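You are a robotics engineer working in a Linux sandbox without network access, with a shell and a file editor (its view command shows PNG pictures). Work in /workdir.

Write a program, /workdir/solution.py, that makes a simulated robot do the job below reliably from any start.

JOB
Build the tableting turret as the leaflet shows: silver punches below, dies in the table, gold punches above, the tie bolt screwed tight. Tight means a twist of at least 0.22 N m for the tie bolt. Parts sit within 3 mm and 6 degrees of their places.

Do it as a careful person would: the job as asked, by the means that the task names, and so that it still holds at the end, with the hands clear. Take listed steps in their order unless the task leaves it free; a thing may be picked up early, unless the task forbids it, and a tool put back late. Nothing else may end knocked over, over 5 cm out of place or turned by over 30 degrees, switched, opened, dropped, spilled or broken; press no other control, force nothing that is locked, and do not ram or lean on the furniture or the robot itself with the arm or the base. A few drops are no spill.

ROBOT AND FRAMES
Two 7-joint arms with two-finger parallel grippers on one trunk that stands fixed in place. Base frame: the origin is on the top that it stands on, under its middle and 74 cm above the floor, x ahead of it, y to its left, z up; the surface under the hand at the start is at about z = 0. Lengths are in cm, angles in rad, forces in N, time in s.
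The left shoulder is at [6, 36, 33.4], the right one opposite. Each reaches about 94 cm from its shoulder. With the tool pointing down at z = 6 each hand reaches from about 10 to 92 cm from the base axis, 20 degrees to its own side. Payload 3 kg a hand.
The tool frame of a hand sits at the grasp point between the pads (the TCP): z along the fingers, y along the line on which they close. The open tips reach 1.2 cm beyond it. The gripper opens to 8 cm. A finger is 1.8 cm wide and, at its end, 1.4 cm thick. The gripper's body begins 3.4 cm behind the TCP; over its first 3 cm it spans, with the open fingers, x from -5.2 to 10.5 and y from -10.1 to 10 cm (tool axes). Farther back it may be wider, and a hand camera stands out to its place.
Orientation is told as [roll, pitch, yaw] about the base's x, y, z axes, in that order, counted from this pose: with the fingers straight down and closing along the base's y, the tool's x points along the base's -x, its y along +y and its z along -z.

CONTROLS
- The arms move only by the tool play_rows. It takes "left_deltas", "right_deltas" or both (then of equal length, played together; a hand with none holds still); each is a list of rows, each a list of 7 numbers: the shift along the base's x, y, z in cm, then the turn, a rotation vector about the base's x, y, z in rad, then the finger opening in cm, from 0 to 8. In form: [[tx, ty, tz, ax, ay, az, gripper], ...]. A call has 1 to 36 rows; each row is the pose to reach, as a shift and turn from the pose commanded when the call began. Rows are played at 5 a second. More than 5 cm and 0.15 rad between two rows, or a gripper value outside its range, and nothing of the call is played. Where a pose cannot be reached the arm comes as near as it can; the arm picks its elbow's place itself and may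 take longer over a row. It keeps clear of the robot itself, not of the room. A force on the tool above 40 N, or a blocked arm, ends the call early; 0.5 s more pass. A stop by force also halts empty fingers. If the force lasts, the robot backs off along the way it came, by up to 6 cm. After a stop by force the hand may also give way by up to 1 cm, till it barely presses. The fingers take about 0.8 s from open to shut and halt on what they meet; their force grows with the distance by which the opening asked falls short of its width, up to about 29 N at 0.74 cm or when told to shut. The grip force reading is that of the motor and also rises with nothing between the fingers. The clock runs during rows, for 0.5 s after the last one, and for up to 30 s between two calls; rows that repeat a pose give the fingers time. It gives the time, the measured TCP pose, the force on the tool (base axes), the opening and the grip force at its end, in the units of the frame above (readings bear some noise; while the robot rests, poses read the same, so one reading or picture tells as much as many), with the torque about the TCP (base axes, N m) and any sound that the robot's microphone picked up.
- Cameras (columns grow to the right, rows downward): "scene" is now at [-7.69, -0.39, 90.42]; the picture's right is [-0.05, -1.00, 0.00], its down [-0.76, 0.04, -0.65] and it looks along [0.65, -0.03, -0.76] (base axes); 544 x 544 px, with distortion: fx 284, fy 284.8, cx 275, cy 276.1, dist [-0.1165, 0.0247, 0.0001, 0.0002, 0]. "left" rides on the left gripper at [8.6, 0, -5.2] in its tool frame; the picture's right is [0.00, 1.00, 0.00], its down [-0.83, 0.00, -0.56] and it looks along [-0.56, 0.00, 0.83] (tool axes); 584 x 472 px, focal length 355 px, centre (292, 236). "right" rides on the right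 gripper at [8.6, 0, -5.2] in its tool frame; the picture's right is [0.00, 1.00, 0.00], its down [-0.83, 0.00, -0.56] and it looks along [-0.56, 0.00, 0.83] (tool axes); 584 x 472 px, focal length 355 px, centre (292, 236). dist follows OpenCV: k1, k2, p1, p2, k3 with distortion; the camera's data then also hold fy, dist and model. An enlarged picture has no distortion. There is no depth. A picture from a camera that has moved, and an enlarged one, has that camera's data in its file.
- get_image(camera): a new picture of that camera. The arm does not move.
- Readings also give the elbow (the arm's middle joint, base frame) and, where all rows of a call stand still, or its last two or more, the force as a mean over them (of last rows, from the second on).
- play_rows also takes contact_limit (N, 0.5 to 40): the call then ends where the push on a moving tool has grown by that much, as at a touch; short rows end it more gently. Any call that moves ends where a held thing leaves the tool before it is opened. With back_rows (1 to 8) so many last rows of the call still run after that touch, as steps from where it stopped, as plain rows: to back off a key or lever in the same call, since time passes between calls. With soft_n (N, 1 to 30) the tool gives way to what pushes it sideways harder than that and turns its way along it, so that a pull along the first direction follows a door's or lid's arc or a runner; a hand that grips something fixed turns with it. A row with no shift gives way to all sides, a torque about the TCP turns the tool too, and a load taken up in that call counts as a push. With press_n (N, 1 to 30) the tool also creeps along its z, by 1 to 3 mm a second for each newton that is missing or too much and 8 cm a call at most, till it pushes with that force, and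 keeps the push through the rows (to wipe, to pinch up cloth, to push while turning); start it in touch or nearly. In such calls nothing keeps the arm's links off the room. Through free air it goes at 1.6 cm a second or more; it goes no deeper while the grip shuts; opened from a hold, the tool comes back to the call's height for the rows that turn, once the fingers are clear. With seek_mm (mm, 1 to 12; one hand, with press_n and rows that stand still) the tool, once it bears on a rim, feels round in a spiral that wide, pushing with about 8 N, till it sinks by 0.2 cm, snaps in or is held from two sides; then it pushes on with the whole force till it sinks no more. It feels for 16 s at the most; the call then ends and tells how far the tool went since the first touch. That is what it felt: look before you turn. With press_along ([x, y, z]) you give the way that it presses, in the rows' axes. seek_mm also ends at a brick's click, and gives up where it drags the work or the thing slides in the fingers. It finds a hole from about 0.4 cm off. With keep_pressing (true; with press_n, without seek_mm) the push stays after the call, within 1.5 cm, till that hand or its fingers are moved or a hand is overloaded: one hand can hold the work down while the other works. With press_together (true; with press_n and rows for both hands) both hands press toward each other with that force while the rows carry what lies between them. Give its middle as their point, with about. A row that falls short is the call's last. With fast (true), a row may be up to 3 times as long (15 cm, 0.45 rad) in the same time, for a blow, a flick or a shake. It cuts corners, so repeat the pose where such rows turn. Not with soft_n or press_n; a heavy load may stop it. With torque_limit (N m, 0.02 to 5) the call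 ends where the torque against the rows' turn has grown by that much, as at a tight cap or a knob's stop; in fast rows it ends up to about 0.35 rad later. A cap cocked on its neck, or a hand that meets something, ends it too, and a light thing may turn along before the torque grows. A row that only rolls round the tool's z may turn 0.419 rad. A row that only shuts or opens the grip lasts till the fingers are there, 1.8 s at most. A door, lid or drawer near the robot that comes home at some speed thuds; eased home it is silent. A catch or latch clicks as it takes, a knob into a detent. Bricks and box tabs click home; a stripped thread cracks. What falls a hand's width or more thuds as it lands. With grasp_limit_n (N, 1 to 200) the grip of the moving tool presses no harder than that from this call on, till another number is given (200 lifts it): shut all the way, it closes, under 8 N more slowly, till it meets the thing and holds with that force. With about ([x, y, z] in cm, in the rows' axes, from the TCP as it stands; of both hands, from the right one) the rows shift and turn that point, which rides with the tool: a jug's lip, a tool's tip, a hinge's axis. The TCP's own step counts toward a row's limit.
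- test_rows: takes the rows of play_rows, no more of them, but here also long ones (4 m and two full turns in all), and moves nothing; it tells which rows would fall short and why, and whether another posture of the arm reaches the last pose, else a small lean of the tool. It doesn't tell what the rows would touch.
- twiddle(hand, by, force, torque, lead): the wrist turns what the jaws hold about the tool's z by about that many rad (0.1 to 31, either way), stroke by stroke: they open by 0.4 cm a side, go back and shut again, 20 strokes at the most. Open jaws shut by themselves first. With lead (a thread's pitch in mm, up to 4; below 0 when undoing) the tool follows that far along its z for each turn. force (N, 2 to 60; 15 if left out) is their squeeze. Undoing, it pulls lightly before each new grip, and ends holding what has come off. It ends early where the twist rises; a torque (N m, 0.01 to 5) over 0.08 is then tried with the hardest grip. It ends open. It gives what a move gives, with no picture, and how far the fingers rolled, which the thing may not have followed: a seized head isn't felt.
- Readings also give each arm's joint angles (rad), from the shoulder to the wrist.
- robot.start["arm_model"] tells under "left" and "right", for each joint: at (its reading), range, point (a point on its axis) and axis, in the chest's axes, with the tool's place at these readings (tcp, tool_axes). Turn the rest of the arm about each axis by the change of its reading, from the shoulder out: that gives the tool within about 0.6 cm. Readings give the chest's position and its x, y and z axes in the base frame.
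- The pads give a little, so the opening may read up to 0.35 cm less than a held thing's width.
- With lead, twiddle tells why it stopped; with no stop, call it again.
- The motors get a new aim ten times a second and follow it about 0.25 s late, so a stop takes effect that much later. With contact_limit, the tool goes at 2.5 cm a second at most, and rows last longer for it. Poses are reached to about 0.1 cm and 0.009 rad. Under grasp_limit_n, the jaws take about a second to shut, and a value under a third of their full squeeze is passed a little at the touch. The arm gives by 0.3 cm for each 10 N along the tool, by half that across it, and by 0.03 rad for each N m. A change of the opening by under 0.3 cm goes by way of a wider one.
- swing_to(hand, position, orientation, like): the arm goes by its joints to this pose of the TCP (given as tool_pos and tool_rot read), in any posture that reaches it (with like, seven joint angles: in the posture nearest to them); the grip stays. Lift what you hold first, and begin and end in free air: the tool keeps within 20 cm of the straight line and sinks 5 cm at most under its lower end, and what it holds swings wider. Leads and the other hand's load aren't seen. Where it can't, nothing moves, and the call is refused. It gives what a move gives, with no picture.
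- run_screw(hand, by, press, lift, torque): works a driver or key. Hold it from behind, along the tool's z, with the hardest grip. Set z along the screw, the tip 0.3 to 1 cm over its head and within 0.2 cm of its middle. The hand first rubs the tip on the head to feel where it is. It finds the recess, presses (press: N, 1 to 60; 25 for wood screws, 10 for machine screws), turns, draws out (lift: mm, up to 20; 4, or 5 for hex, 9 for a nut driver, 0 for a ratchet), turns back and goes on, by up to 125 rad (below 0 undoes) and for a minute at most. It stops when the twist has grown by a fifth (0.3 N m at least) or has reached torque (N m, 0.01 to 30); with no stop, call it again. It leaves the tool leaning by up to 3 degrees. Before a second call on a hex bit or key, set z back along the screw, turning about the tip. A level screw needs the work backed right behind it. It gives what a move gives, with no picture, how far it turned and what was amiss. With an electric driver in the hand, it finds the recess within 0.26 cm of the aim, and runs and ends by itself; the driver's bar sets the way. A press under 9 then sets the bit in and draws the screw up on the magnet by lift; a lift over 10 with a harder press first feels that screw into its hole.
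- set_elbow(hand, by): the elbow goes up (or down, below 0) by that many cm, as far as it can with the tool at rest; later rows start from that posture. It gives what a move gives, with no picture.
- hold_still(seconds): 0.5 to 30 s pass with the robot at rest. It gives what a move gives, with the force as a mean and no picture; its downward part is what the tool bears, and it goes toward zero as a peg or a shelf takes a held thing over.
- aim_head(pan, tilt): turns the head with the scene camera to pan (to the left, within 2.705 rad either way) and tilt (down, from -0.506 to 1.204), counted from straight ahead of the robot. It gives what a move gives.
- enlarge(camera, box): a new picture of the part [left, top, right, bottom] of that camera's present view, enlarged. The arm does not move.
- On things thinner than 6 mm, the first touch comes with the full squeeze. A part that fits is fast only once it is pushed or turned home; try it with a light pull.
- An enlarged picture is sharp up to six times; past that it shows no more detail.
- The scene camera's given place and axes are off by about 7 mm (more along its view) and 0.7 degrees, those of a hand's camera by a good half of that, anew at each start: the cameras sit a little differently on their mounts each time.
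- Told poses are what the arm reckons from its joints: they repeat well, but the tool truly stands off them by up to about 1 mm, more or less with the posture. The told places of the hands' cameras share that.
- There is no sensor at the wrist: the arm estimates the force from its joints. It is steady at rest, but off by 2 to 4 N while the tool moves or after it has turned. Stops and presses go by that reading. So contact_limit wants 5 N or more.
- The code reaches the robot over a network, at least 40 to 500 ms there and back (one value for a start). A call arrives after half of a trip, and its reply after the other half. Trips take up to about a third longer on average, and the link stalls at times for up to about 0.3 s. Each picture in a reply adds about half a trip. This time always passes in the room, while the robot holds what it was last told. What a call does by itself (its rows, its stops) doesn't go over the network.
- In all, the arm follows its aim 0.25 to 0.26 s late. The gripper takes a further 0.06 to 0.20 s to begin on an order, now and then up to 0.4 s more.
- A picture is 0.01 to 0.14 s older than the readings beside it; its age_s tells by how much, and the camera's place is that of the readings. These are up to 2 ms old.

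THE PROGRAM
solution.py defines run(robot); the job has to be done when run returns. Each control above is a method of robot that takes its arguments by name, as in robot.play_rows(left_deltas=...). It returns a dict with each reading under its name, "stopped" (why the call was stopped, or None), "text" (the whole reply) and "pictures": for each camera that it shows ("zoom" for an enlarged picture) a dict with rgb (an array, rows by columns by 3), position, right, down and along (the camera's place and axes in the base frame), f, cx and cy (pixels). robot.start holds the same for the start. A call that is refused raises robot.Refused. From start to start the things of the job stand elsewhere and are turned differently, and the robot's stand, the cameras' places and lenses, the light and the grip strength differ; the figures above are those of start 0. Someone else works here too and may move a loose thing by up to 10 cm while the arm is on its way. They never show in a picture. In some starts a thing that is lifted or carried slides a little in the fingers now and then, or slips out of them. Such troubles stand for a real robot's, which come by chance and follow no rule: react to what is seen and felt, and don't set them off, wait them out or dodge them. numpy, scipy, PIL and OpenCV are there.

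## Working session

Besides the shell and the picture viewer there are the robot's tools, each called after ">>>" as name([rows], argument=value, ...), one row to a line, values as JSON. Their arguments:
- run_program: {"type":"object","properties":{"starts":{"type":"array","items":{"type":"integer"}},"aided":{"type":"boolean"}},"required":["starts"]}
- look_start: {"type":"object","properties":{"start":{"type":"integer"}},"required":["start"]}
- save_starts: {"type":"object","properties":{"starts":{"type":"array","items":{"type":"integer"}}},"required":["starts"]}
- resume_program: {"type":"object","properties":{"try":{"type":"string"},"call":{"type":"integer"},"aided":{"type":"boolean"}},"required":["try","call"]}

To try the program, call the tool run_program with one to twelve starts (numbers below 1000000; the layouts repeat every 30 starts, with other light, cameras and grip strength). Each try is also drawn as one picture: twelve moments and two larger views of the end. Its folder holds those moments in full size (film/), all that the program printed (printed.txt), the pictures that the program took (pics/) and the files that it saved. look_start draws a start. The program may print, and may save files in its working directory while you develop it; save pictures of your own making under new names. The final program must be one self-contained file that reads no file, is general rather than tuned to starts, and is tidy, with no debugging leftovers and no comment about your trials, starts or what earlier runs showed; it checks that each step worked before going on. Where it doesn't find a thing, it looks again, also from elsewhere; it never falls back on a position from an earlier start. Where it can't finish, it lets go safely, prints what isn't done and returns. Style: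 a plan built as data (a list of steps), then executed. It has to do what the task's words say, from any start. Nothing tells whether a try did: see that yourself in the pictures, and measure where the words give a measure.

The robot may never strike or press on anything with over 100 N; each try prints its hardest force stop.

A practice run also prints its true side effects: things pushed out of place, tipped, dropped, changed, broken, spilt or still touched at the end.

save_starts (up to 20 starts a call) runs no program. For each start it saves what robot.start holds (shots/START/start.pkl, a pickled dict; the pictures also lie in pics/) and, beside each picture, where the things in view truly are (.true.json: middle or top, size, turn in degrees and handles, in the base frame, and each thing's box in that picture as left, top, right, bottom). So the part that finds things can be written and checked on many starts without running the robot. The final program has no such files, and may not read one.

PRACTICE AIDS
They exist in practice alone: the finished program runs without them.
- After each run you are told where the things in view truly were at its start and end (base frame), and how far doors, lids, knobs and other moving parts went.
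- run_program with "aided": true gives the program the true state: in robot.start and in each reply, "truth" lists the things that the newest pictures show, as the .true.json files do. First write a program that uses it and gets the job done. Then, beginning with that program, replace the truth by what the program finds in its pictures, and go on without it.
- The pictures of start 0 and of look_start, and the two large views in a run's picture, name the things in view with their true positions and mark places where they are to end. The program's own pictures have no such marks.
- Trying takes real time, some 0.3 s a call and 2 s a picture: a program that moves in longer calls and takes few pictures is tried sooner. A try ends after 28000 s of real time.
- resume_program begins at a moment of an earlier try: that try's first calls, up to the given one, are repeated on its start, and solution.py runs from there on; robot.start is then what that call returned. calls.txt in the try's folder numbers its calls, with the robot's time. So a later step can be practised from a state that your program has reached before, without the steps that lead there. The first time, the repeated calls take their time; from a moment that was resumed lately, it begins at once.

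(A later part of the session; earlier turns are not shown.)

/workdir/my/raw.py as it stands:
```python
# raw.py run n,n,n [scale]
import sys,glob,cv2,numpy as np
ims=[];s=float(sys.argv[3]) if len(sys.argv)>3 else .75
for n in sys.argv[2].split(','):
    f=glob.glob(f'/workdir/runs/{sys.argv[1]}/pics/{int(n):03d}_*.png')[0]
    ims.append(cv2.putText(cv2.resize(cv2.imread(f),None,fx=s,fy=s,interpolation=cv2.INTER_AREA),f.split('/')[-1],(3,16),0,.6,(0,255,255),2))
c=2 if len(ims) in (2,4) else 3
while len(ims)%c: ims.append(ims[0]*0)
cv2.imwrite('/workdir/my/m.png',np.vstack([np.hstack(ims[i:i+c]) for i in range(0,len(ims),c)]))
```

>>> run_program(starts=[134,137,112,113,114,115,116,117,118,119,120,121])

```text
start 134: the program ran to its end; ended at 971 s after 360 calls; force stops 0; side effects: none; picture: runs/044_start134/film.png
truly, at the start (base frame, cm): turret base middle [19.0, -1.0, 6.6], turned 140.0 degrees; die table middle [19.1, 18.3, 3.9], turned -89.0 degrees; punch guide middle [24.6, -19.6, 2.2], turned 102.0 degrees; lower punch middle [39.6, 35.6, 7.5], turned -93.0 degrees; ring die middle [7.4, 23.0, 1.1], turned 82.0 degrees; upper punch middle [39.1, 0.3, 7.5], turned -92.0 degrees; lower punch middle [39.3, 30.1, 7.5], turned -93.0 degrees; ring die middle [47.5, 24.9, 1.1], turned -108.0 degrees; upper punch middle [38.9, -5.1, 7.5], turned -92.0 degrees; lower punch middle [39.0, 24.6, 7.5], turned -93.0 degrees; ring die middle [40.1, 47.1, 1.1], turned 91.0 degrees; upper punch middle [38.7, -10.6, 7.5], turned -92.0 degrees; lower punch middle [38.6, 19.1, 7.5], turned -93.0 degrees; ring die middle [57.5, 25.6, 1.1], turned 134.0 degrees; upper punch middle [38.6, -16.1, 7.5], turned -92.0 degrees; tie bolt middle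 [38.6, -38.3, 1.2], turned -114.0 degrees
truly, at the end (base frame, cm): turret base middle [19.0, -1.0, 6.6], turned 140.0 degrees; die table middle [19.0, -1.0, 16.2], turned 49.0 degrees; punch guide middle [19.0, -1.0, 21.6], turned 139.0 degrees; lower punch middle [16.0, 1.4, 7.9], turned -150.0 degrees; ring die middle [16.1, 1.4, 14.3], turned -95.0 degrees; upper punch middle [21.5, 1.9, 21.2], turned -117.0 degrees; lower punch middle [16.5, -3.9, 7.9], turned -48.0 degrees; upper punch middle [21.9, -3.5, 21.2], turned -65.0 degrees; upper punch middle [16.5, -3.9, 21.2], turned -141.0 degrees; ring die middle [16.5, -3.9, 14.3], turned -66.0 degrees; upper punch middle [16.1, 1.4, 21.2], turned -53.0 degrees; tie bolt middle [19.0, -1.0, 19.3], turned -164.0 degrees
fit lower punch 4 of 4: the lower punch slipped out of the left hand
The turret is built.

start 137: the program ran to its end; ended at 907 s after 357 calls; force stops 0; side effects: none; picture: runs/044_start137/film.png
truly, at the start (base frame, cm): turret base middle [16.2, -8.9, 6.6], turned 77.0 degrees; die table middle [19.0, 9.5, 3.9], turned 169.0 degrees; punch guide middle [26.6, -26.9, 2.2], turned -24.0 degrees; lower punch middle [38.2, 19.2, 7.5], turned -93.0 degrees; ring die middle [53.3, 28.3, 1.1], turned 109.0 degrees; upper punch middle [40.7, -12.5, 7.5], turned -93.0 degrees; lower punch middle [37.9, 13.7, 7.5], turned -93.0 degrees; ring die middle [45.1, 5.0, 1.1], turned 85.0 degrees; upper punch middle [40.4, -18.0, 7.5], turned -93.0 degrees; lower punch middle [37.7, 8.2, 7.5], turned -93.0 degrees; ring die middle [37.8, 34.1, 1.1], turned 161.0 degrees; upper punch middle [40.1, -23.5, 7.5], turned -93.0 degrees; lower punch middle [37.4, 2.7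, 7.5], turned -93.0 degrees; ring die middle [31.3, 39.9, 1.1], turned -51.0 degrees; upper punch middle [39.7, -28.9, 7.5], turned -93.0 degrees; tie bolt middle [30.2, -8.2, 1.2], turned -70.0 degrees
truly, at the end (base frame, cm): turret base middle [16.2, -5.8, 6.6], turned 77.0 degrees; die table middle [16.2, -5.8, 16.2], turned 166.0 degrees; punch guide middle [16.1, -5.7, 21.6], turned -105.0 degrees; lower punch middle [12.5, -4.9, 7.9], turned -73.0 degrees; upper punch middle [19.8, -6.7, 21.2], turned -176.0 degrees; lower punch middle [17.0, -2.0, 7.9], turned -134.0 degrees; upper punch middle [17.1, -2.1, 21.2], turned -78.0 degrees; ring die middle [17.1, -2.1, 14.3], turned -64.0 degrees; upper punch middle [15.2, -9.4, 21.2], turned -155.0 degrees; ring die middle [12.4, -4.9, 14.3], turned 130.0 degrees; upper punch middle [12.4, -4.8, 21.2], turned 134.0 degrees; tie bolt middle [16.2, -5.8, 19.3], turned -146.0 degrees
The turret is built.

start 112: the program ran to its end; ended at 872 s after 354 calls; force stops 0; side effects: none; picture: runs/044_start112/film.png
truly, at the start (base frame, cm): turret base middle [82.7, -2.8, 6.6], turned 86.0 degrees; die table middle [76.8, -19.6, 3.9], turned 102.0 degrees; punch guide middle [72.8, 13.4, 2.2], turned 17.0 degrees; lower punch middle [59.2, -32.1, 7.5], turned 106.0 degrees; ring die middle [76.2, -30.7, 1.5], turned -48.0 degrees; upper punch middle [57.3, -6.5, 7.5], turned 97.0 degrees; lower punch middle [57.8, -26.8, 7.5], turned 106.0 degrees; ring die middle [65.1, -48.2, 1.1], turned 11.0 degrees; upper punch middle [56.6, -1.0, 7.5], turned 97.0 degrees; lower punch middle [56.3, -21.5, 7.5], turned 106.0 degrees; ring die middle [94.5, -43.0, 1.1], turned 120.0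 degrees; upper punch middle [55.9, 4.5, 7.5], turned 97.0 degrees; lower punch middle [54.8, -16.2, 7.5], turned 106.0 degrees; ring die middle [52.7, -40.1, 1.1], turned -7.0 degrees; upper punch middle [55.3, 9.9, 7.5], turned 97.0 degrees; tie bolt middle [77.1, 26.6, 1.2], turned -8.0 degrees
truly, at the end (base frame, cm): turret base middle [73.6, -6.2, 6.6], turned 88.0 degrees; die table middle [73.6, -6.2, 16.3], turned -91.0 degrees; punch guide middle [73.6, -6.3, 21.6], turned 89.0 degrees; lower punch middle [73.5, -10.0, 7.9], turned 119.0 degrees; upper punch middle [69.8, -6.2, 21.2], turned 63.0 degrees; lower punch middle [69.8, -6.2, 7.9], turned 90.0 degrees; upper punch middle [73.6, -2.4, 21.2], turned 78.0 degrees; lower punch middle [73.7, -2.5, 7.9], turned 74.0 degrees; ring die middle [69.8, -6.2, 14.3], turned 89.0 degrees; upper punch middle [77.4, -6.3, 21.2], turned -155.0 degrees; ring die middle [73.5, -10.0, 14.3], turned 16.0 degrees; upper punch middle [73.5, -10.0, 21.2], turned 34.0 degrees; tie bolt middle [73.6, -6.2, 19.3], turned 77.0 degrees
bring the turret base within reach: the turret base is not where it should be
fit lower punch 1 of 4: the fingers did not close on the lower punch
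The turret is built.

start 113: the program ran to its end; ended at 565 s after 239 calls; force stops 0; side effects: none; picture: runs/044_start113/film.png
truly, at the start (base frame, cm): turret base middle [74.5, -3.0, 6.6], turned 90.0 degrees; die table middle [72.1, -19.0, 3.9], turned 95.0 degrees; punch guide middle [86.9, 14.2, 2.2], turned -57.0 degrees; lower punch middle [57.8, -25.3, 7.5], turned 101.0 degrees; ring die middle [63.1, -34.4, 1.1], turned 95.0 degrees; upper punch middle [59.6, 1.0, 7.5], turned 99.0 degrees; lower punch middle [56.8, -19.9, 7.5], turned 101.0 degrees; ring die middle [78.3, -39.2, 1.5], turned -5.0 degrees; upper punch middle [58.8, 6.5, 7.5], turned 99.0 degrees; lower punch middle [55.8, -14.5, 7.5], turned 101.0 degrees; ring die middle [86.4, -43.9, 1.1], turned 87.0 degrees; upper punch middle [57.9, 11.9, 7.5], turned 99.0 degrees; lower punch middle [54.8, -9.1, 7.5], turned 101.0 degrees; ring die middle [93.2, -24.4, 1.1], turned 175.0 degrees; upper punch middle [57.1, 17.4, 7.5], turned 99.0 degrees; tie bolt middle [73.0, 23.6, 1.2], turned -8.0 degrees
truly, at the end (base frame, cm): turret base middle [72.7, -3.5, 6.6], turned 92.0 degrees; die table middle [72.8, -3.5, 16.3], turned 92.0 degrees; punch guide middle [86.9, 14.2, 2.2], turned -57.0 degrees; ring die middle [72.6, 0.3, 14.3], turned 109.0 degrees; upper punch middle [59.6, 1.0, 7.5], turned 99.0 degrees; lower punch middle [72.6, 0.4, 7.9], turned 124.0 degrees; upper punch middle [58.8, 6.5, 7.5], turned 99.0 degrees; lower punch middle [72.9, -7.2, 7.9], turned 109.0 degrees; ring die middle [72.9, -7.3, 14.3], turned -151.0 degrees; upper punch middle [57.9, 11.9, 7.5], turned 99.0 degrees; lower punch middle [69.0, -3.6, 7.9],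 turned 94.0 degrees; ring die middle [102.6, -1.0, 1.1], turned 101.0 degrees; upper punch middle [57.1, 17.4, 7.5], turned 99.0 degrees; tie bolt middle [73.0, 23.6, 1.2], turned -8.0 degrees
fit ring die 4 of 4: the ring die slipped out of the right hand
fit ring die 4 of 4: no ring die can be taken to its seat
fit ring die 4 of 4: no ring die can be taken to its seat
fit ring die 4 of 4: no ring die can be taken to its seat
fit ring die 4 of 4: no ring die can be taken to its seat
fit ring die 4 of 4: no ring die can be taken to its seat
Not done: fit ring die 4 of 4; check the dies; fit the punch guide; fit the tie bolt; screw the tie bolt tight; fit upper punch 1 of 4; fit upper punch 2 of 4; fit upper punch 3 of 4; fit upper punch 4 of 4; check the upper punches

start 114: the program ran to its end; ended at 858 s after 337 calls; force stops 0; side effects: none; picture: runs/044_start114/film.png
truly, at the start (base frame, cm): turret base middle [24.7, 2.8, 6.6], turned -95.0 degrees; die table middle [22.1, 20.3, 3.9], turned 4.0 degrees; punch guide middle [23.8, -17.7, 2.2], turned 168.0 degrees; lower punch middle [40.4, 28.3, 7.5], turned -75.0 degrees; upper punch middle [39.0, -3.0, 7.5], turned -90.0 degrees; lower punch middle [41.8, 23.0, 7.5], turned -75.0 degrees; ring die middle [35.4, 46.3, 1.1], turned 170.0 degrees; upper punch middle [39.0, -8.5, 7.5], turned -90.0 degrees; lower punch middle [43.3, 17.7, 7.5], turned -75.0 degrees; ring die middle [39.2, 35.8, 1.1], turned -52.0 degrees; upper punch middle [39.0, -14.0, 7.5], turned -90.0 degrees; lower punch middle [44.7, 12.3, 7.5], turned -75.0 degrees; ring die middle [7.0, 7.5, 1.1], turned 104.0 degrees; upper punch middle [39.0, -19.5, 7.5], turned -90.0 degrees; tie bolt middle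 [46.6, -26.8, 1.2], turned 79.0 degrees; turret leaflet middle [60.9, 3.0, 13.3], turned -90.0 degrees
truly, at the end (base frame, cm): turret base middle [24.6, 2.8, 6.6], turned -95.0 degrees; die table middle [24.6, 2.8, 16.3], turned 175.0 degrees; punch guide middle [24.6, 2.8, 21.6], turned 175.0 degrees; lower punch middle [20.9, 3.2, 7.9], turned -78.0 degrees; ring die middle [20.8, 3.1, 14.3], turned -64.0 degrees; upper punch middle [28.4, 2.5, 21.2], turned -36.0 degrees; lower punch middle [24.9, 6.6, 7.9], turned -110.0 degrees; upper punch middle [24.9, 6.6, 21.2], turned -110.0 degrees; upper punch middle [24.3, -1.0, 21.2], turned -67.0 degrees; ring die middle [24.9, 6.6, 14.3], turned 145.0 degrees; upper punch middle [20.8, 3.1, 21.2], turned -143.0 degrees; tie bolt middle [24.6, 2.8, 19.3], turned -34.0 degrees
The turret is built.

start 115: the program ran to its end; ended at 754 s after 328 calls; force stops 0; side effects: none; picture: runs/044_start115/film.png
truly, at the start (base frame, cm): turret base middle [74.5, -3.0, 6.6], turned 90.0 degrees; die table middle [75.0, -19.5, 3.9], turned 102.0 degrees; punch guide middle [73.2, 12.5, 2.2], turned 101.0 degrees; lower punch middle [58.3, -32.5, 7.5], turned 76.0 degrees; ring die middle [87.8, -28.3, 1.1], turned 28.0 degrees; upper punch middle [59.0, -3.8, 7.5], turned 92.0 degrees; lower punch middle [59.7, -27.1, 7.5], turned 76.0 degrees; ring die middle [93.9, -32.8, 1.1], turned -155.0 degrees; upper punch middle [58.9, 1.7, 7.5], turned 92.0 degrees; lower punch middle [61.0, -21.8, 7.5], turned 76.0 degrees; ring die middle [46.8, -28.2, 1.1], turned -175.0 degrees; upper punch middle [58.7, 7.2, 7.5], turned 92.0 degrees; lower punch middle [62.4, -16.5, 7.5], turned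 76.0 degrees; ring die middle [65.5, -46.3, 1.1], turned 25.0 degrees; upper punch middle [58.5, 12.7, 7.5], turned 92.0 degrees; tie bolt middle [73.6, 27.0, 1.2], turned 88.0 degrees
truly, at the end (base frame, cm): turret base middle [74.5, -3.0, 6.6], turned 90.0 degrees; die table middle [74.5, -3.0, 16.3], turned 90.0 degrees; punch guide middle [74.4, -3.0, 21.6], turned 90.0 degrees; lower punch middle [70.6, -3.0, 7.9], turned 75.0 degrees; upper punch middle [70.6, -3.0, 21.2], turned 60.0 degrees; lower punch middle [74.4, -6.8, 7.9], turned 62.0 degrees; upper punch middle [74.5, 0.8, 21.2], turned 44.0 degrees; lower punch middle [74.5, 0.8, 7.9], turned 59.0 degrees; upper punch middle [78.2, -3.0, 21.2], turned -161.0 degrees; upper punch middle [74.4, -6.8, 21.2], turned 42.0 degrees; tie bolt middle [74.5, -3.0, 19.3], turned -58.0 degrees
fit the die table: the die table slipped out of the right hand
The turret is built.

start 116: the program ran to its end; ended at 1579 s after 510 calls; force stops 0; side effects: none; picture: runs/044_start116/film.png
truly, at the start (base frame, cm): turret base middle [26.2, 1.8, 6.6], turned -87.0 degrees; die table middle [22.9, 18.5, 3.9], turned -79.0 degrees; punch guide middle [13.7, -17.1, 2.2], turned -41.0 degrees; lower punch middle [42.6, 30.0, 7.5], turned -91.0 degrees; ring die middle [36.2, 47.3, 1.1], turned -66.0 degrees; upper punch middle [39.5, -3.8, 7.5], turned -90.0 degrees; lower punch middle [42.5, 24.5, 7.5], turned -91.0 degrees; ring die middle [22.0, 29.9, 1.5], turned -66.0 degrees; upper punch middle [39.5, -9.3, 7.5], turned -90.0 degrees; lower punch middle [42.4, 19.0, 7.5], turned -91.0 degrees; ring die middle [11.5, 11.2, 1.1], turned -32.0 degrees; upper punch middle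 [39.5, -14.8, 7.5], turned -90.0 degrees; lower punch middle [42.2, 13.5, 7.5], turned -91.0 degrees; ring die middle [2.6, 16.9, 1.1], turned -6.0 degrees; upper punch middle [39.4, -20.3, 7.5], turned -90.0 degrees; tie bolt middle [47.4, 0.9, 1.2], turned -8.0 degrees
truly, at the end (base frame, cm): turret base middle [26.2, 1.8, 6.6], turned -87.0 degrees; die table middle [26.2, 1.8, 16.3], turned -88.0 degrees; punch guide middle [26.2, 1.8, 21.6], turned -88.0 degrees; lower punch middle [22.3, 1.6, 7.9], turned -86.0 degrees; upper punch middle [39.5, -3.8, 7.5], turned -90.0 degrees; upper punch middle [39.5, -9.3, 7.5], turned -90.0 degrees; upper punch middle [39.5, -14.8, 7.5], turned -90.0 degrees; ring die middle [22.4, 1.7, 14.3], turned -152.0 degrees; upper punch middle [39.4, -20.3, 7.5], turned -90.0 degrees; tie bolt middle [47.4, 0.9, 1.2], turned -8.0 degrees
fit the die table: the die table is not where it should be
fit the tie bolt: no tie bolt can be taken to its seat
fit the tie bolt: no tie bolt can be taken to its seat
fit the tie bolt: no tie bolt can be taken to its seat
fit the tie bolt: no tie bolt can be taken to its seat
fit the tie bolt: no tie bolt can be taken to its seat
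fit the tie bolt: no tie bolt can be taken to its seat
Not done: fit the tie bolt; screw the tie bolt tight; fit upper punch 1 of 4; fit upper punch 2 of 4; fit upper punch 3 of 4; fit upper punch 4 of 4; check the upper punches

start 117: the program ran to its end; ended at 905 s after 340 calls; force stops 0; side effects: none; picture: runs/044_start117/film.png
truly, at the start (base frame, cm): turret base middle [74.5, -3.0, 6.6], turned 90.0 degrees; die table middle [93.0, -12.5, 3.9], turned -99.0 degrees; punch guide middle [88.3, 14.4, 2.2], turned -65.0 degrees; lower punch middle [60.8, -31.5, 7.5], turned 95.0 degrees; ring die middle [53.6, -6.9, 1.1], turned 71.0 degrees; upper punch middle [64.1, 12.2, 7.5], turned 71.0 degrees; lower punch middle [60.4, -26.0, 7.5], turned 95.0 degrees; ring die middle [52.5, -14.6, 1.1], turned -172.0 degrees; upper punch middle [65.8, 17.4, 7.5], turned 71.0 degrees; lower punch middle [59.9, -20.5, 7.5], turned 95.0 degrees; ring die middle [50.5, -35.0, 1.1], turned 85.0 degrees; upper punch middle [67.6, 22.6, 7.5], turned 71.0 degrees; lower punch middle [59.4, -15.0, 7.5], turned 95.0 degrees; ring die middle [75.5, -38.6, 1.5], turned -63.0 degrees; upper punch middle [69.3, 27.8, 7.5], turned 71.0 degrees; tie bolt middle [55.7, 8.5, 1.2], turned -171.0 degrees
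truly, at the end (base frame, cm): turret base middle [72.7, -3.3, 6.6], turned 92.0 degrees; die table middle [72.7, -3.3, 16.3], turned -177.0 degrees; punch guide middle [72.7, -3.3, 21.6], turned -85.0 degrees; lower punch middle [68.9, -3.5, 7.9], turned 106.0 degrees; upper punch middle [73.0, -7.1, 21.2], turned 95.0 degrees; lower punch middle [72.9, -7.1, 7.9], turned 75.0 degrees; ring die middle [73.0, -7.1, 14.3], turned 76.0 degrees; upper punch middle [76.5, -3.0, 21.2], turned 34.0 degrees; ring die middle [69.0, -3.5, 14.3], turned -105.0 degrees; upper punch middle [72.4, 0.5, 21.2], turned 91.0 degrees; lower punch middle [72.6, 0.5, 7.9], turned 76.0 degrees; upper punch middle [69.0, -3.6, 21.2], turned 16.0 degrees; tie bolt middle [72.7, -3.3, 19.3], turned 14.0 degrees
The turret is built.

start 118: the program ran to its end; ended at 913 s after 321 calls; force stops 0; side effects: none; picture: runs/044_start118/film.png
truly, at the start (base frame, cm): turret base middle [78.6, 2.4, 6.6], turned -93.0 degrees; die table middle [82.7, -19.1, 3.9], turned -91.0 degrees; punch guide middle [80.0, 20.4, 2.2], turned -144.0 degrees; lower punch middle [61.5, -32.4, 7.5], turned 89.0 degrees; ring die middle [71.8, -10.0, 1.1], turned 62.0 degrees; upper punch middle [64.5, 0.1, 7.5], turned 110.0 degrees; lower punch middle [61.6, -26.9, 7.5], turned 89.0 degrees; ring die middle [51.6, -29.1, 1.1], turned 64.0 degrees; upper punch middle [62.7, 5.3, 7.5], turned 110.0 degrees; lower punch middle [61.7, -21.4, 7.5], turned 89.0 degrees; ring die middle [85.7, -34.2, 1.1], turned -164.0 degrees; upper punch middle [60.8, 10.5, 7.5], turned 110.0 degrees; lower punch middle [61.8, -15.9, 7.5], turned 89.0 degrees; ring die middle [56.4, -7.8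, 1.1], turned -175.0 degrees; upper punch middle [58.9, 15.6, 7.5], turned 110.0 degrees; tie bolt middle [60.2, 22.0, 6.8], turned 79.0 degrees
truly, at the end (base frame, cm): turret base middle [74.5, 6.9, 6.6], turned -97.0 degrees; die table middle [74.5, 6.9, 16.2], turned -97.0 degrees; punch guide middle [74.5, 6.9, 21.6], turned 173.0 degrees; lower punch middle [70.8, 7.3, 7.9], turned 84.0 degrees; upper punch middle [75.0, 10.6, 21.2], turned 20.0 degrees; lower punch middle [74.1, 3.2, 7.9], turned 38.0 degrees; ring die middle [70.8, 7.3, 14.3], turned -109.0 degrees; upper punch middle [74.1, 3.1, 21.2], turned 34.0 degrees; lower punch middle [75.0, 10.6, 7.9], turned 70.0 degrees; ring die middle [74.1, 3.1, 14.3], turned -116.0 degrees; upper punch middle [78.3, 6.4, 21.2], turned -31.0 degrees; upper punch middle [70.8, 7.3, 21.2], turned 140.0 degrees; tie bolt middle [74.5, 6.9, 19.3], turned 89.0 degrees
The turret is built.

start 119: the program ran to its end; ended at 899 s after 349 calls; force stops 0; side effects: none; picture: runs/044_start119/film.png
truly, at the start (base frame, cm): turret base middle [80.8, -1.4, 6.6], turned -103.0 degrees; die table middle [72.3, -18.7, 3.9], turned -173.0 degrees; punch guide middle [82.9, 18.1, 2.2], turned -142.0 degrees; lower punch middle [60.0, -33.1, 7.5], turned 109.0 degrees; ring die middle [87.7, -18.2, 1.1], turned 134.0 degrees; upper punch middle [65.2, -2.5, 7.5], turned 92.0 degrees; lower punch middle [58.2, -27.9, 7.5], turned 109.0 degrees; ring die middle [58.2, -43.0, 1.1], turned 17.0 degrees; upper punch middle [65.0, 3.0, 7.5], turned 92.0 degrees; lower punch middle [56.4, -22.7, 7.5], turned 109.0 degrees; ring die middle [76.6, -48.9, 1.1], turned 99.0 degrees; upper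 punch middle [64.9, 8.5, 7.5], turned 92.0 degrees; lower punch middle [54.6, -17.5, 7.5], turned 109.0 degrees; ring die middle [70.0, -48.7, 1.1], turned -55.0 degrees; upper punch middle [64.7, 14.0, 7.5], turned 92.0 degrees; tie bolt middle [58.6, -7.4, 1.2], turned -106.0 degrees
truly, at the end (base frame, cm): turret base middle [75.7, -9.7, 6.6], turned -101.0 degrees; die table middle [75.7, -9.7, 16.2], turned 78.0 degrees; punch guide middle [75.8, -9.7, 21.6], turned -102.0 degrees; lower punch middle [79.5, -10.4, 7.9], turned 141.0 degrees; upper punch middle [72.0, -8.9, 21.2], turned 73.0 degrees; lower punch middle [76.5, -6.0, 7.9], turned 111.0 degrees; ring die middle [75.0, -13.4, 14.3], turned 50.0 degrees; upper punch middle [79.5, -10.4, 21.2], turned 164.0 degrees; lower punch middle [75.0, -13.5, 7.9], turned 108.0 degrees; ring die middle [79.5, -10.4, 14.3], turned 118.0 degrees; upper punch middle [75.0, -13.4, 21.2], turned 56.0 degrees; lower punch middle [72.0, -8.9, 7.9], turned 77.0 degrees; upper punch middle [76.5, -5.9, 21.2], turned 60.0 degrees; tie bolt middle [75.7, -9.7, 19.3], turned 61.0 degrees
The turret is built.

start 120: the program ran to its end; ended at 1628 s after 496 calls; force stops 0; side effects: none; picture: runs/044_start120/film.png
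truly, at the start (base frame, cm): turret base middle [78.0, 0.5, 6.6], turned 89.0 degrees; die table middle [82.7, -15.7, 3.9], turned 82.0 degrees; punch guide middle [81.2, 17.1, 2.2], turned 21.0 degrees; lower punch middle [61.7, -31.5, 7.5], turned 86.0 degrees; ring die middle [58.3, -40.6, 1.1], turned -101.0 degrees; upper punch middle [59.7, 7.0, 7.5], turned 95.0 degrees; lower punch middle [62.1, -26.0, 7.5], turned 86.0 degrees; ring die middle [77.7, -49.0, 1.1], turned 178.0 degrees; upper punch middle [59.2, 12.5, 7.5], turned 95.0 degrees; lower punch middle [62.5, -20.5, 7.5], turned 86.0 degrees; ring die middle [93.7, -38.2, 1.1], turned -96.0 degrees; upper punch middle [58.7, 18.0, 7.5], turned 95.0 degrees; lower punch middle [62.9, -15.0, 7.5], turned 86.0 degrees; ring die middle [85.2, -31.8, 1.1], turned -165.0 degrees; upper punch middle [58.2, 23.4, 7.5], turned 95.0 degrees; tie bolt middle [55.3, -4.2, 1.2], turned 133.0 degrees
truly, at the end (base frame, cm): turret base middle [72.1, -2.4, 6.6], turned 87.0 degrees; die table middle [72.1, -2.4, 16.3], turned 87.0 degrees; punch guide middle [72.1, -2.4, 21.6], turned -2.0 degrees; lower punch middle [68.3, -2.1, 7.9], turned 88.0 degrees; upper punch middle [75.8, -2.6, 21.2], turned 179.0 degrees; lower punch middle [71.8, -6.2, 7.9], turned 69.0 degrees; upper punch middle [71.9, -6.1, 21.2], turned 73.0 degrees; lower punch middle [72.3, 1.4, 7.9], turned 73.0 degrees; upper punch middle [72.3, 1.4, 21.2], turned 76.0 degrees; lower punch middle [75.9, -2.6, 7.9], turned 118.0 degrees; upper punch middle [68.3, -2.2, 21.2], turned 25.0 degrees; tie bolt middle [72.1, -2.4, 19.3], turned -74.0 degrees
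fit lower punch 3 of 4: the lower punch slipped out of the left hand
fit lower punch 3 of 4: the lower punch is not where it should be
fit ring die 1 of 4: the ring die slipped out of the right hand
fit ring die 2 of 4: the ring die slipped out of the right hand
The turret is built.

start 121: the program ran to its end; ended at 786 s after 323 calls; force stops 0; side effects: none; picture: runs/044_start121/film.png
truly, at the start (base frame, cm): turret base middle [25.5, 3.0, 6.6], turned -90.0 degrees; die table middle [16.1, 18.7, 3.9], turned -91.0 degrees; punch guide middle [24.9, -18.3, 2.2], turned -100.0 degrees; lower punch middle [41.5, 34.3, 7.5], turned -87.0 degrees; ring die middle [40.2, 2.8, 1.1], turned 176.0 degrees; upper punch middle [45.9, -5.3, 7.5], turned -102.0 degrees; lower punch middle [41.8, 28.8, 7.5], turned -87.0 degrees; ring die middle [25.1, 34.6, 1.5], turned 137.0 degrees; upper punch middle [44.7, -10.7, 7.5], turned -102.0 degrees; lower punch middle [42.1, 23.3, 7.5], turned -87.0 degrees; ring die middle [28.4, 14.2, 1.1], turned 115.0 degrees; upper punch middle [43.5, -16.1, 7.5], turned -102.0 degrees; lower punch middle [42.5, 17.9, 7.5], turned -87.0 degrees; ring die middle [35.8, 42.3, 1.1], turned 82.0 degrees; upper punch middle [42.3, -21.4, 7.5], turned -102.0 degrees; tie bolt middle [31.5, -40.8, 1.2], turned 117.0 degrees
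truly, at the end (base frame, cm): turret base middle [25.5, 3.0, 6.6], turned -90.0 degrees; die table middle [25.5, 3.0, 16.2], turned -1.0 degrees; punch guide middle [25.5, 3.0, 21.6], turned -91.0 degrees; lower punch middle [21.7, 3.0, 7.9], turned -88.0 degrees; upper punch middle [29.3, 2.9, 21.2], turned -13.0 degrees; lower punch middle [25.6, 6.8, 7.9], turned -136.0 degrees; ring die middle [25.6, 6.8, 14.3], turned -117.0 degrees; upper punch middle [25.6, 6.8, 21.2], turned -110.0 degrees; ring die middle [29.3, 3.0, 14.3], turned 99.0 degrees; upper punch middle [25.5, -0.8, 21.2], turned -80.0 degrees; lower punch middle [29.3, 3.0, 7.9], turned -155.0 degrees; ring die middle [21.7, 3.0, 14.3], turned 21.0 degrees; upper punch middle [21.7, 3.1, 21.2], turned -25.0 degrees; tie bolt middle [25.5, 3.0, 19.3], turned -89.0 degrees
The turret is built.
```

```bash
cd /workdir; ls runs | grep -E "start(26|56|86)$"; for f in runs/*_start{26,56,86}/debug.txt; do echo $f; sed -n '/STEP fit the tie bolt/,/STEP screw/p' $f | grep -E "STEP|take|nudge|found|TROUBLE|put" | cut -c1-170; done; ls runs/044_start116/pics | grep png | sed 's/.png//' | tr '\n' ' ' | cut -c500-; echo; python my/raw.py 044_start113 $(ls runs/044_start113/pics | grep png | tail -14 | head -12 | cut -c1-3 | tr '\n' ',' | sed 's/,$//') 0.5
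```

```text
025_start56
026_start86
runs/*_start26/debug.txt
runs/025_start56/debug.txt
runs/026_start86/debug.txt
[222 502s cpu257] STEP fit the tie bolt 
[222 502s cpu258]    drag nudge [50.28, 6.77, 0.0] [-0.97, -0.26, 0.0] 4.0 1.57
[238 540s cpu264]    found tie bolt [47.33, 0.9, 1.2] lean 83.3 False ('off', [-0.07, -0.0, -0.0], 'tilt', 83)
[238 540s cpu264]    drag nudge [50.42, 6.69, 0.0] [-0.97, -0.26, 0.0] 4.0 1.56
[263 603s cpu285]    found tie bolt [47.31, 0.97, 1.0] lean 83.3 False ('off', [-0.09, 0.07, -0.2], 'tilt', 83)
[263 603s cpu285]    drag nudge [50.29, 6.78, 0.0] [-0.97, -0.26, 0.0] 4.0 1.57
[277 664s cpu318]    found tie bolt [47.27, 0.96, 1.0] lean 83.3 False ('off', [-0.13, 0.06, -0.2], 'tilt', 83)
[277 664s cpu319]    drag nudge [50.23, 6.77, 0.0] [-0.97, -0.26, 0.0] 4.0 0.99
[291 698s cpu323]    found tie bolt [45.73, 0.78, 1.2] lean 83.3 False ('off', [-0.17, 0.08, -0.0], 'tilt', 83)
[291 698s cpu326] take tie bolt [45.7, 0.8, 1.2] left cost 8.09 w 0.8 tilt 105
[300 719s cpu329]    put [23.0, -24.8, 0.4] cost 2.62
[311 741s cpu335] take tie bolt [22.8, -17.7, 1.2] right cost 3.93 w 0.8 tilt 75
[321 763s cpu337]    put [26.1, 2.0, 13.0] cost 0.64
[331 784s cpu341] TROUBLE no tie bolt can be taken to its seat 
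[331 784s cpu341] STEP fit the tie bolt 
[331 784s cpu341] STEP screw the tie bolt tight 
ht 237_right 244_right 246_right 249_right 256_left 263_left 271_left 273_left 275_left 278_left 281_left 283_left 286_left 288_left 291_left 293_left 295_left 298_left 301_right 304_right 308_left 310_left 312_left 315_left 321_left 324_left 326_left 328_left 331_left 333_left 337_left 339_left 341_left 346_left 348_left 350_left 352_left 355_right 359_right 362_left 364_left 366_left 368_left 371_left 375_right 377_right 379_right 381_right 385_right 388_right 391_left 394_right 397_right 399_right 402_right 405_right 407_right 410_right 412_right 415_right 417_right 420_right 423_right 428_left 431_left 434_right 436_right 439_left 441_left 443_left 447_left 452_left 454_left 456_left 458_left 460_left 464_right 467_right 469_right 472_left 475_right 479_right 481_right 486_left 488_left 490_left 493_left 495_left 497_left 500_left 503_left 508_right 510_right 513_left 515_left 517_left 520_left 524_left 527_left 530_left 533_left 535_left 537_left 539_left 541_left 543_left 545_left 548_left 552_right 555_right 557_right 560_left 563_right 
sed: can't read runs/*_start26/debug.txt: No such file or directory
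```

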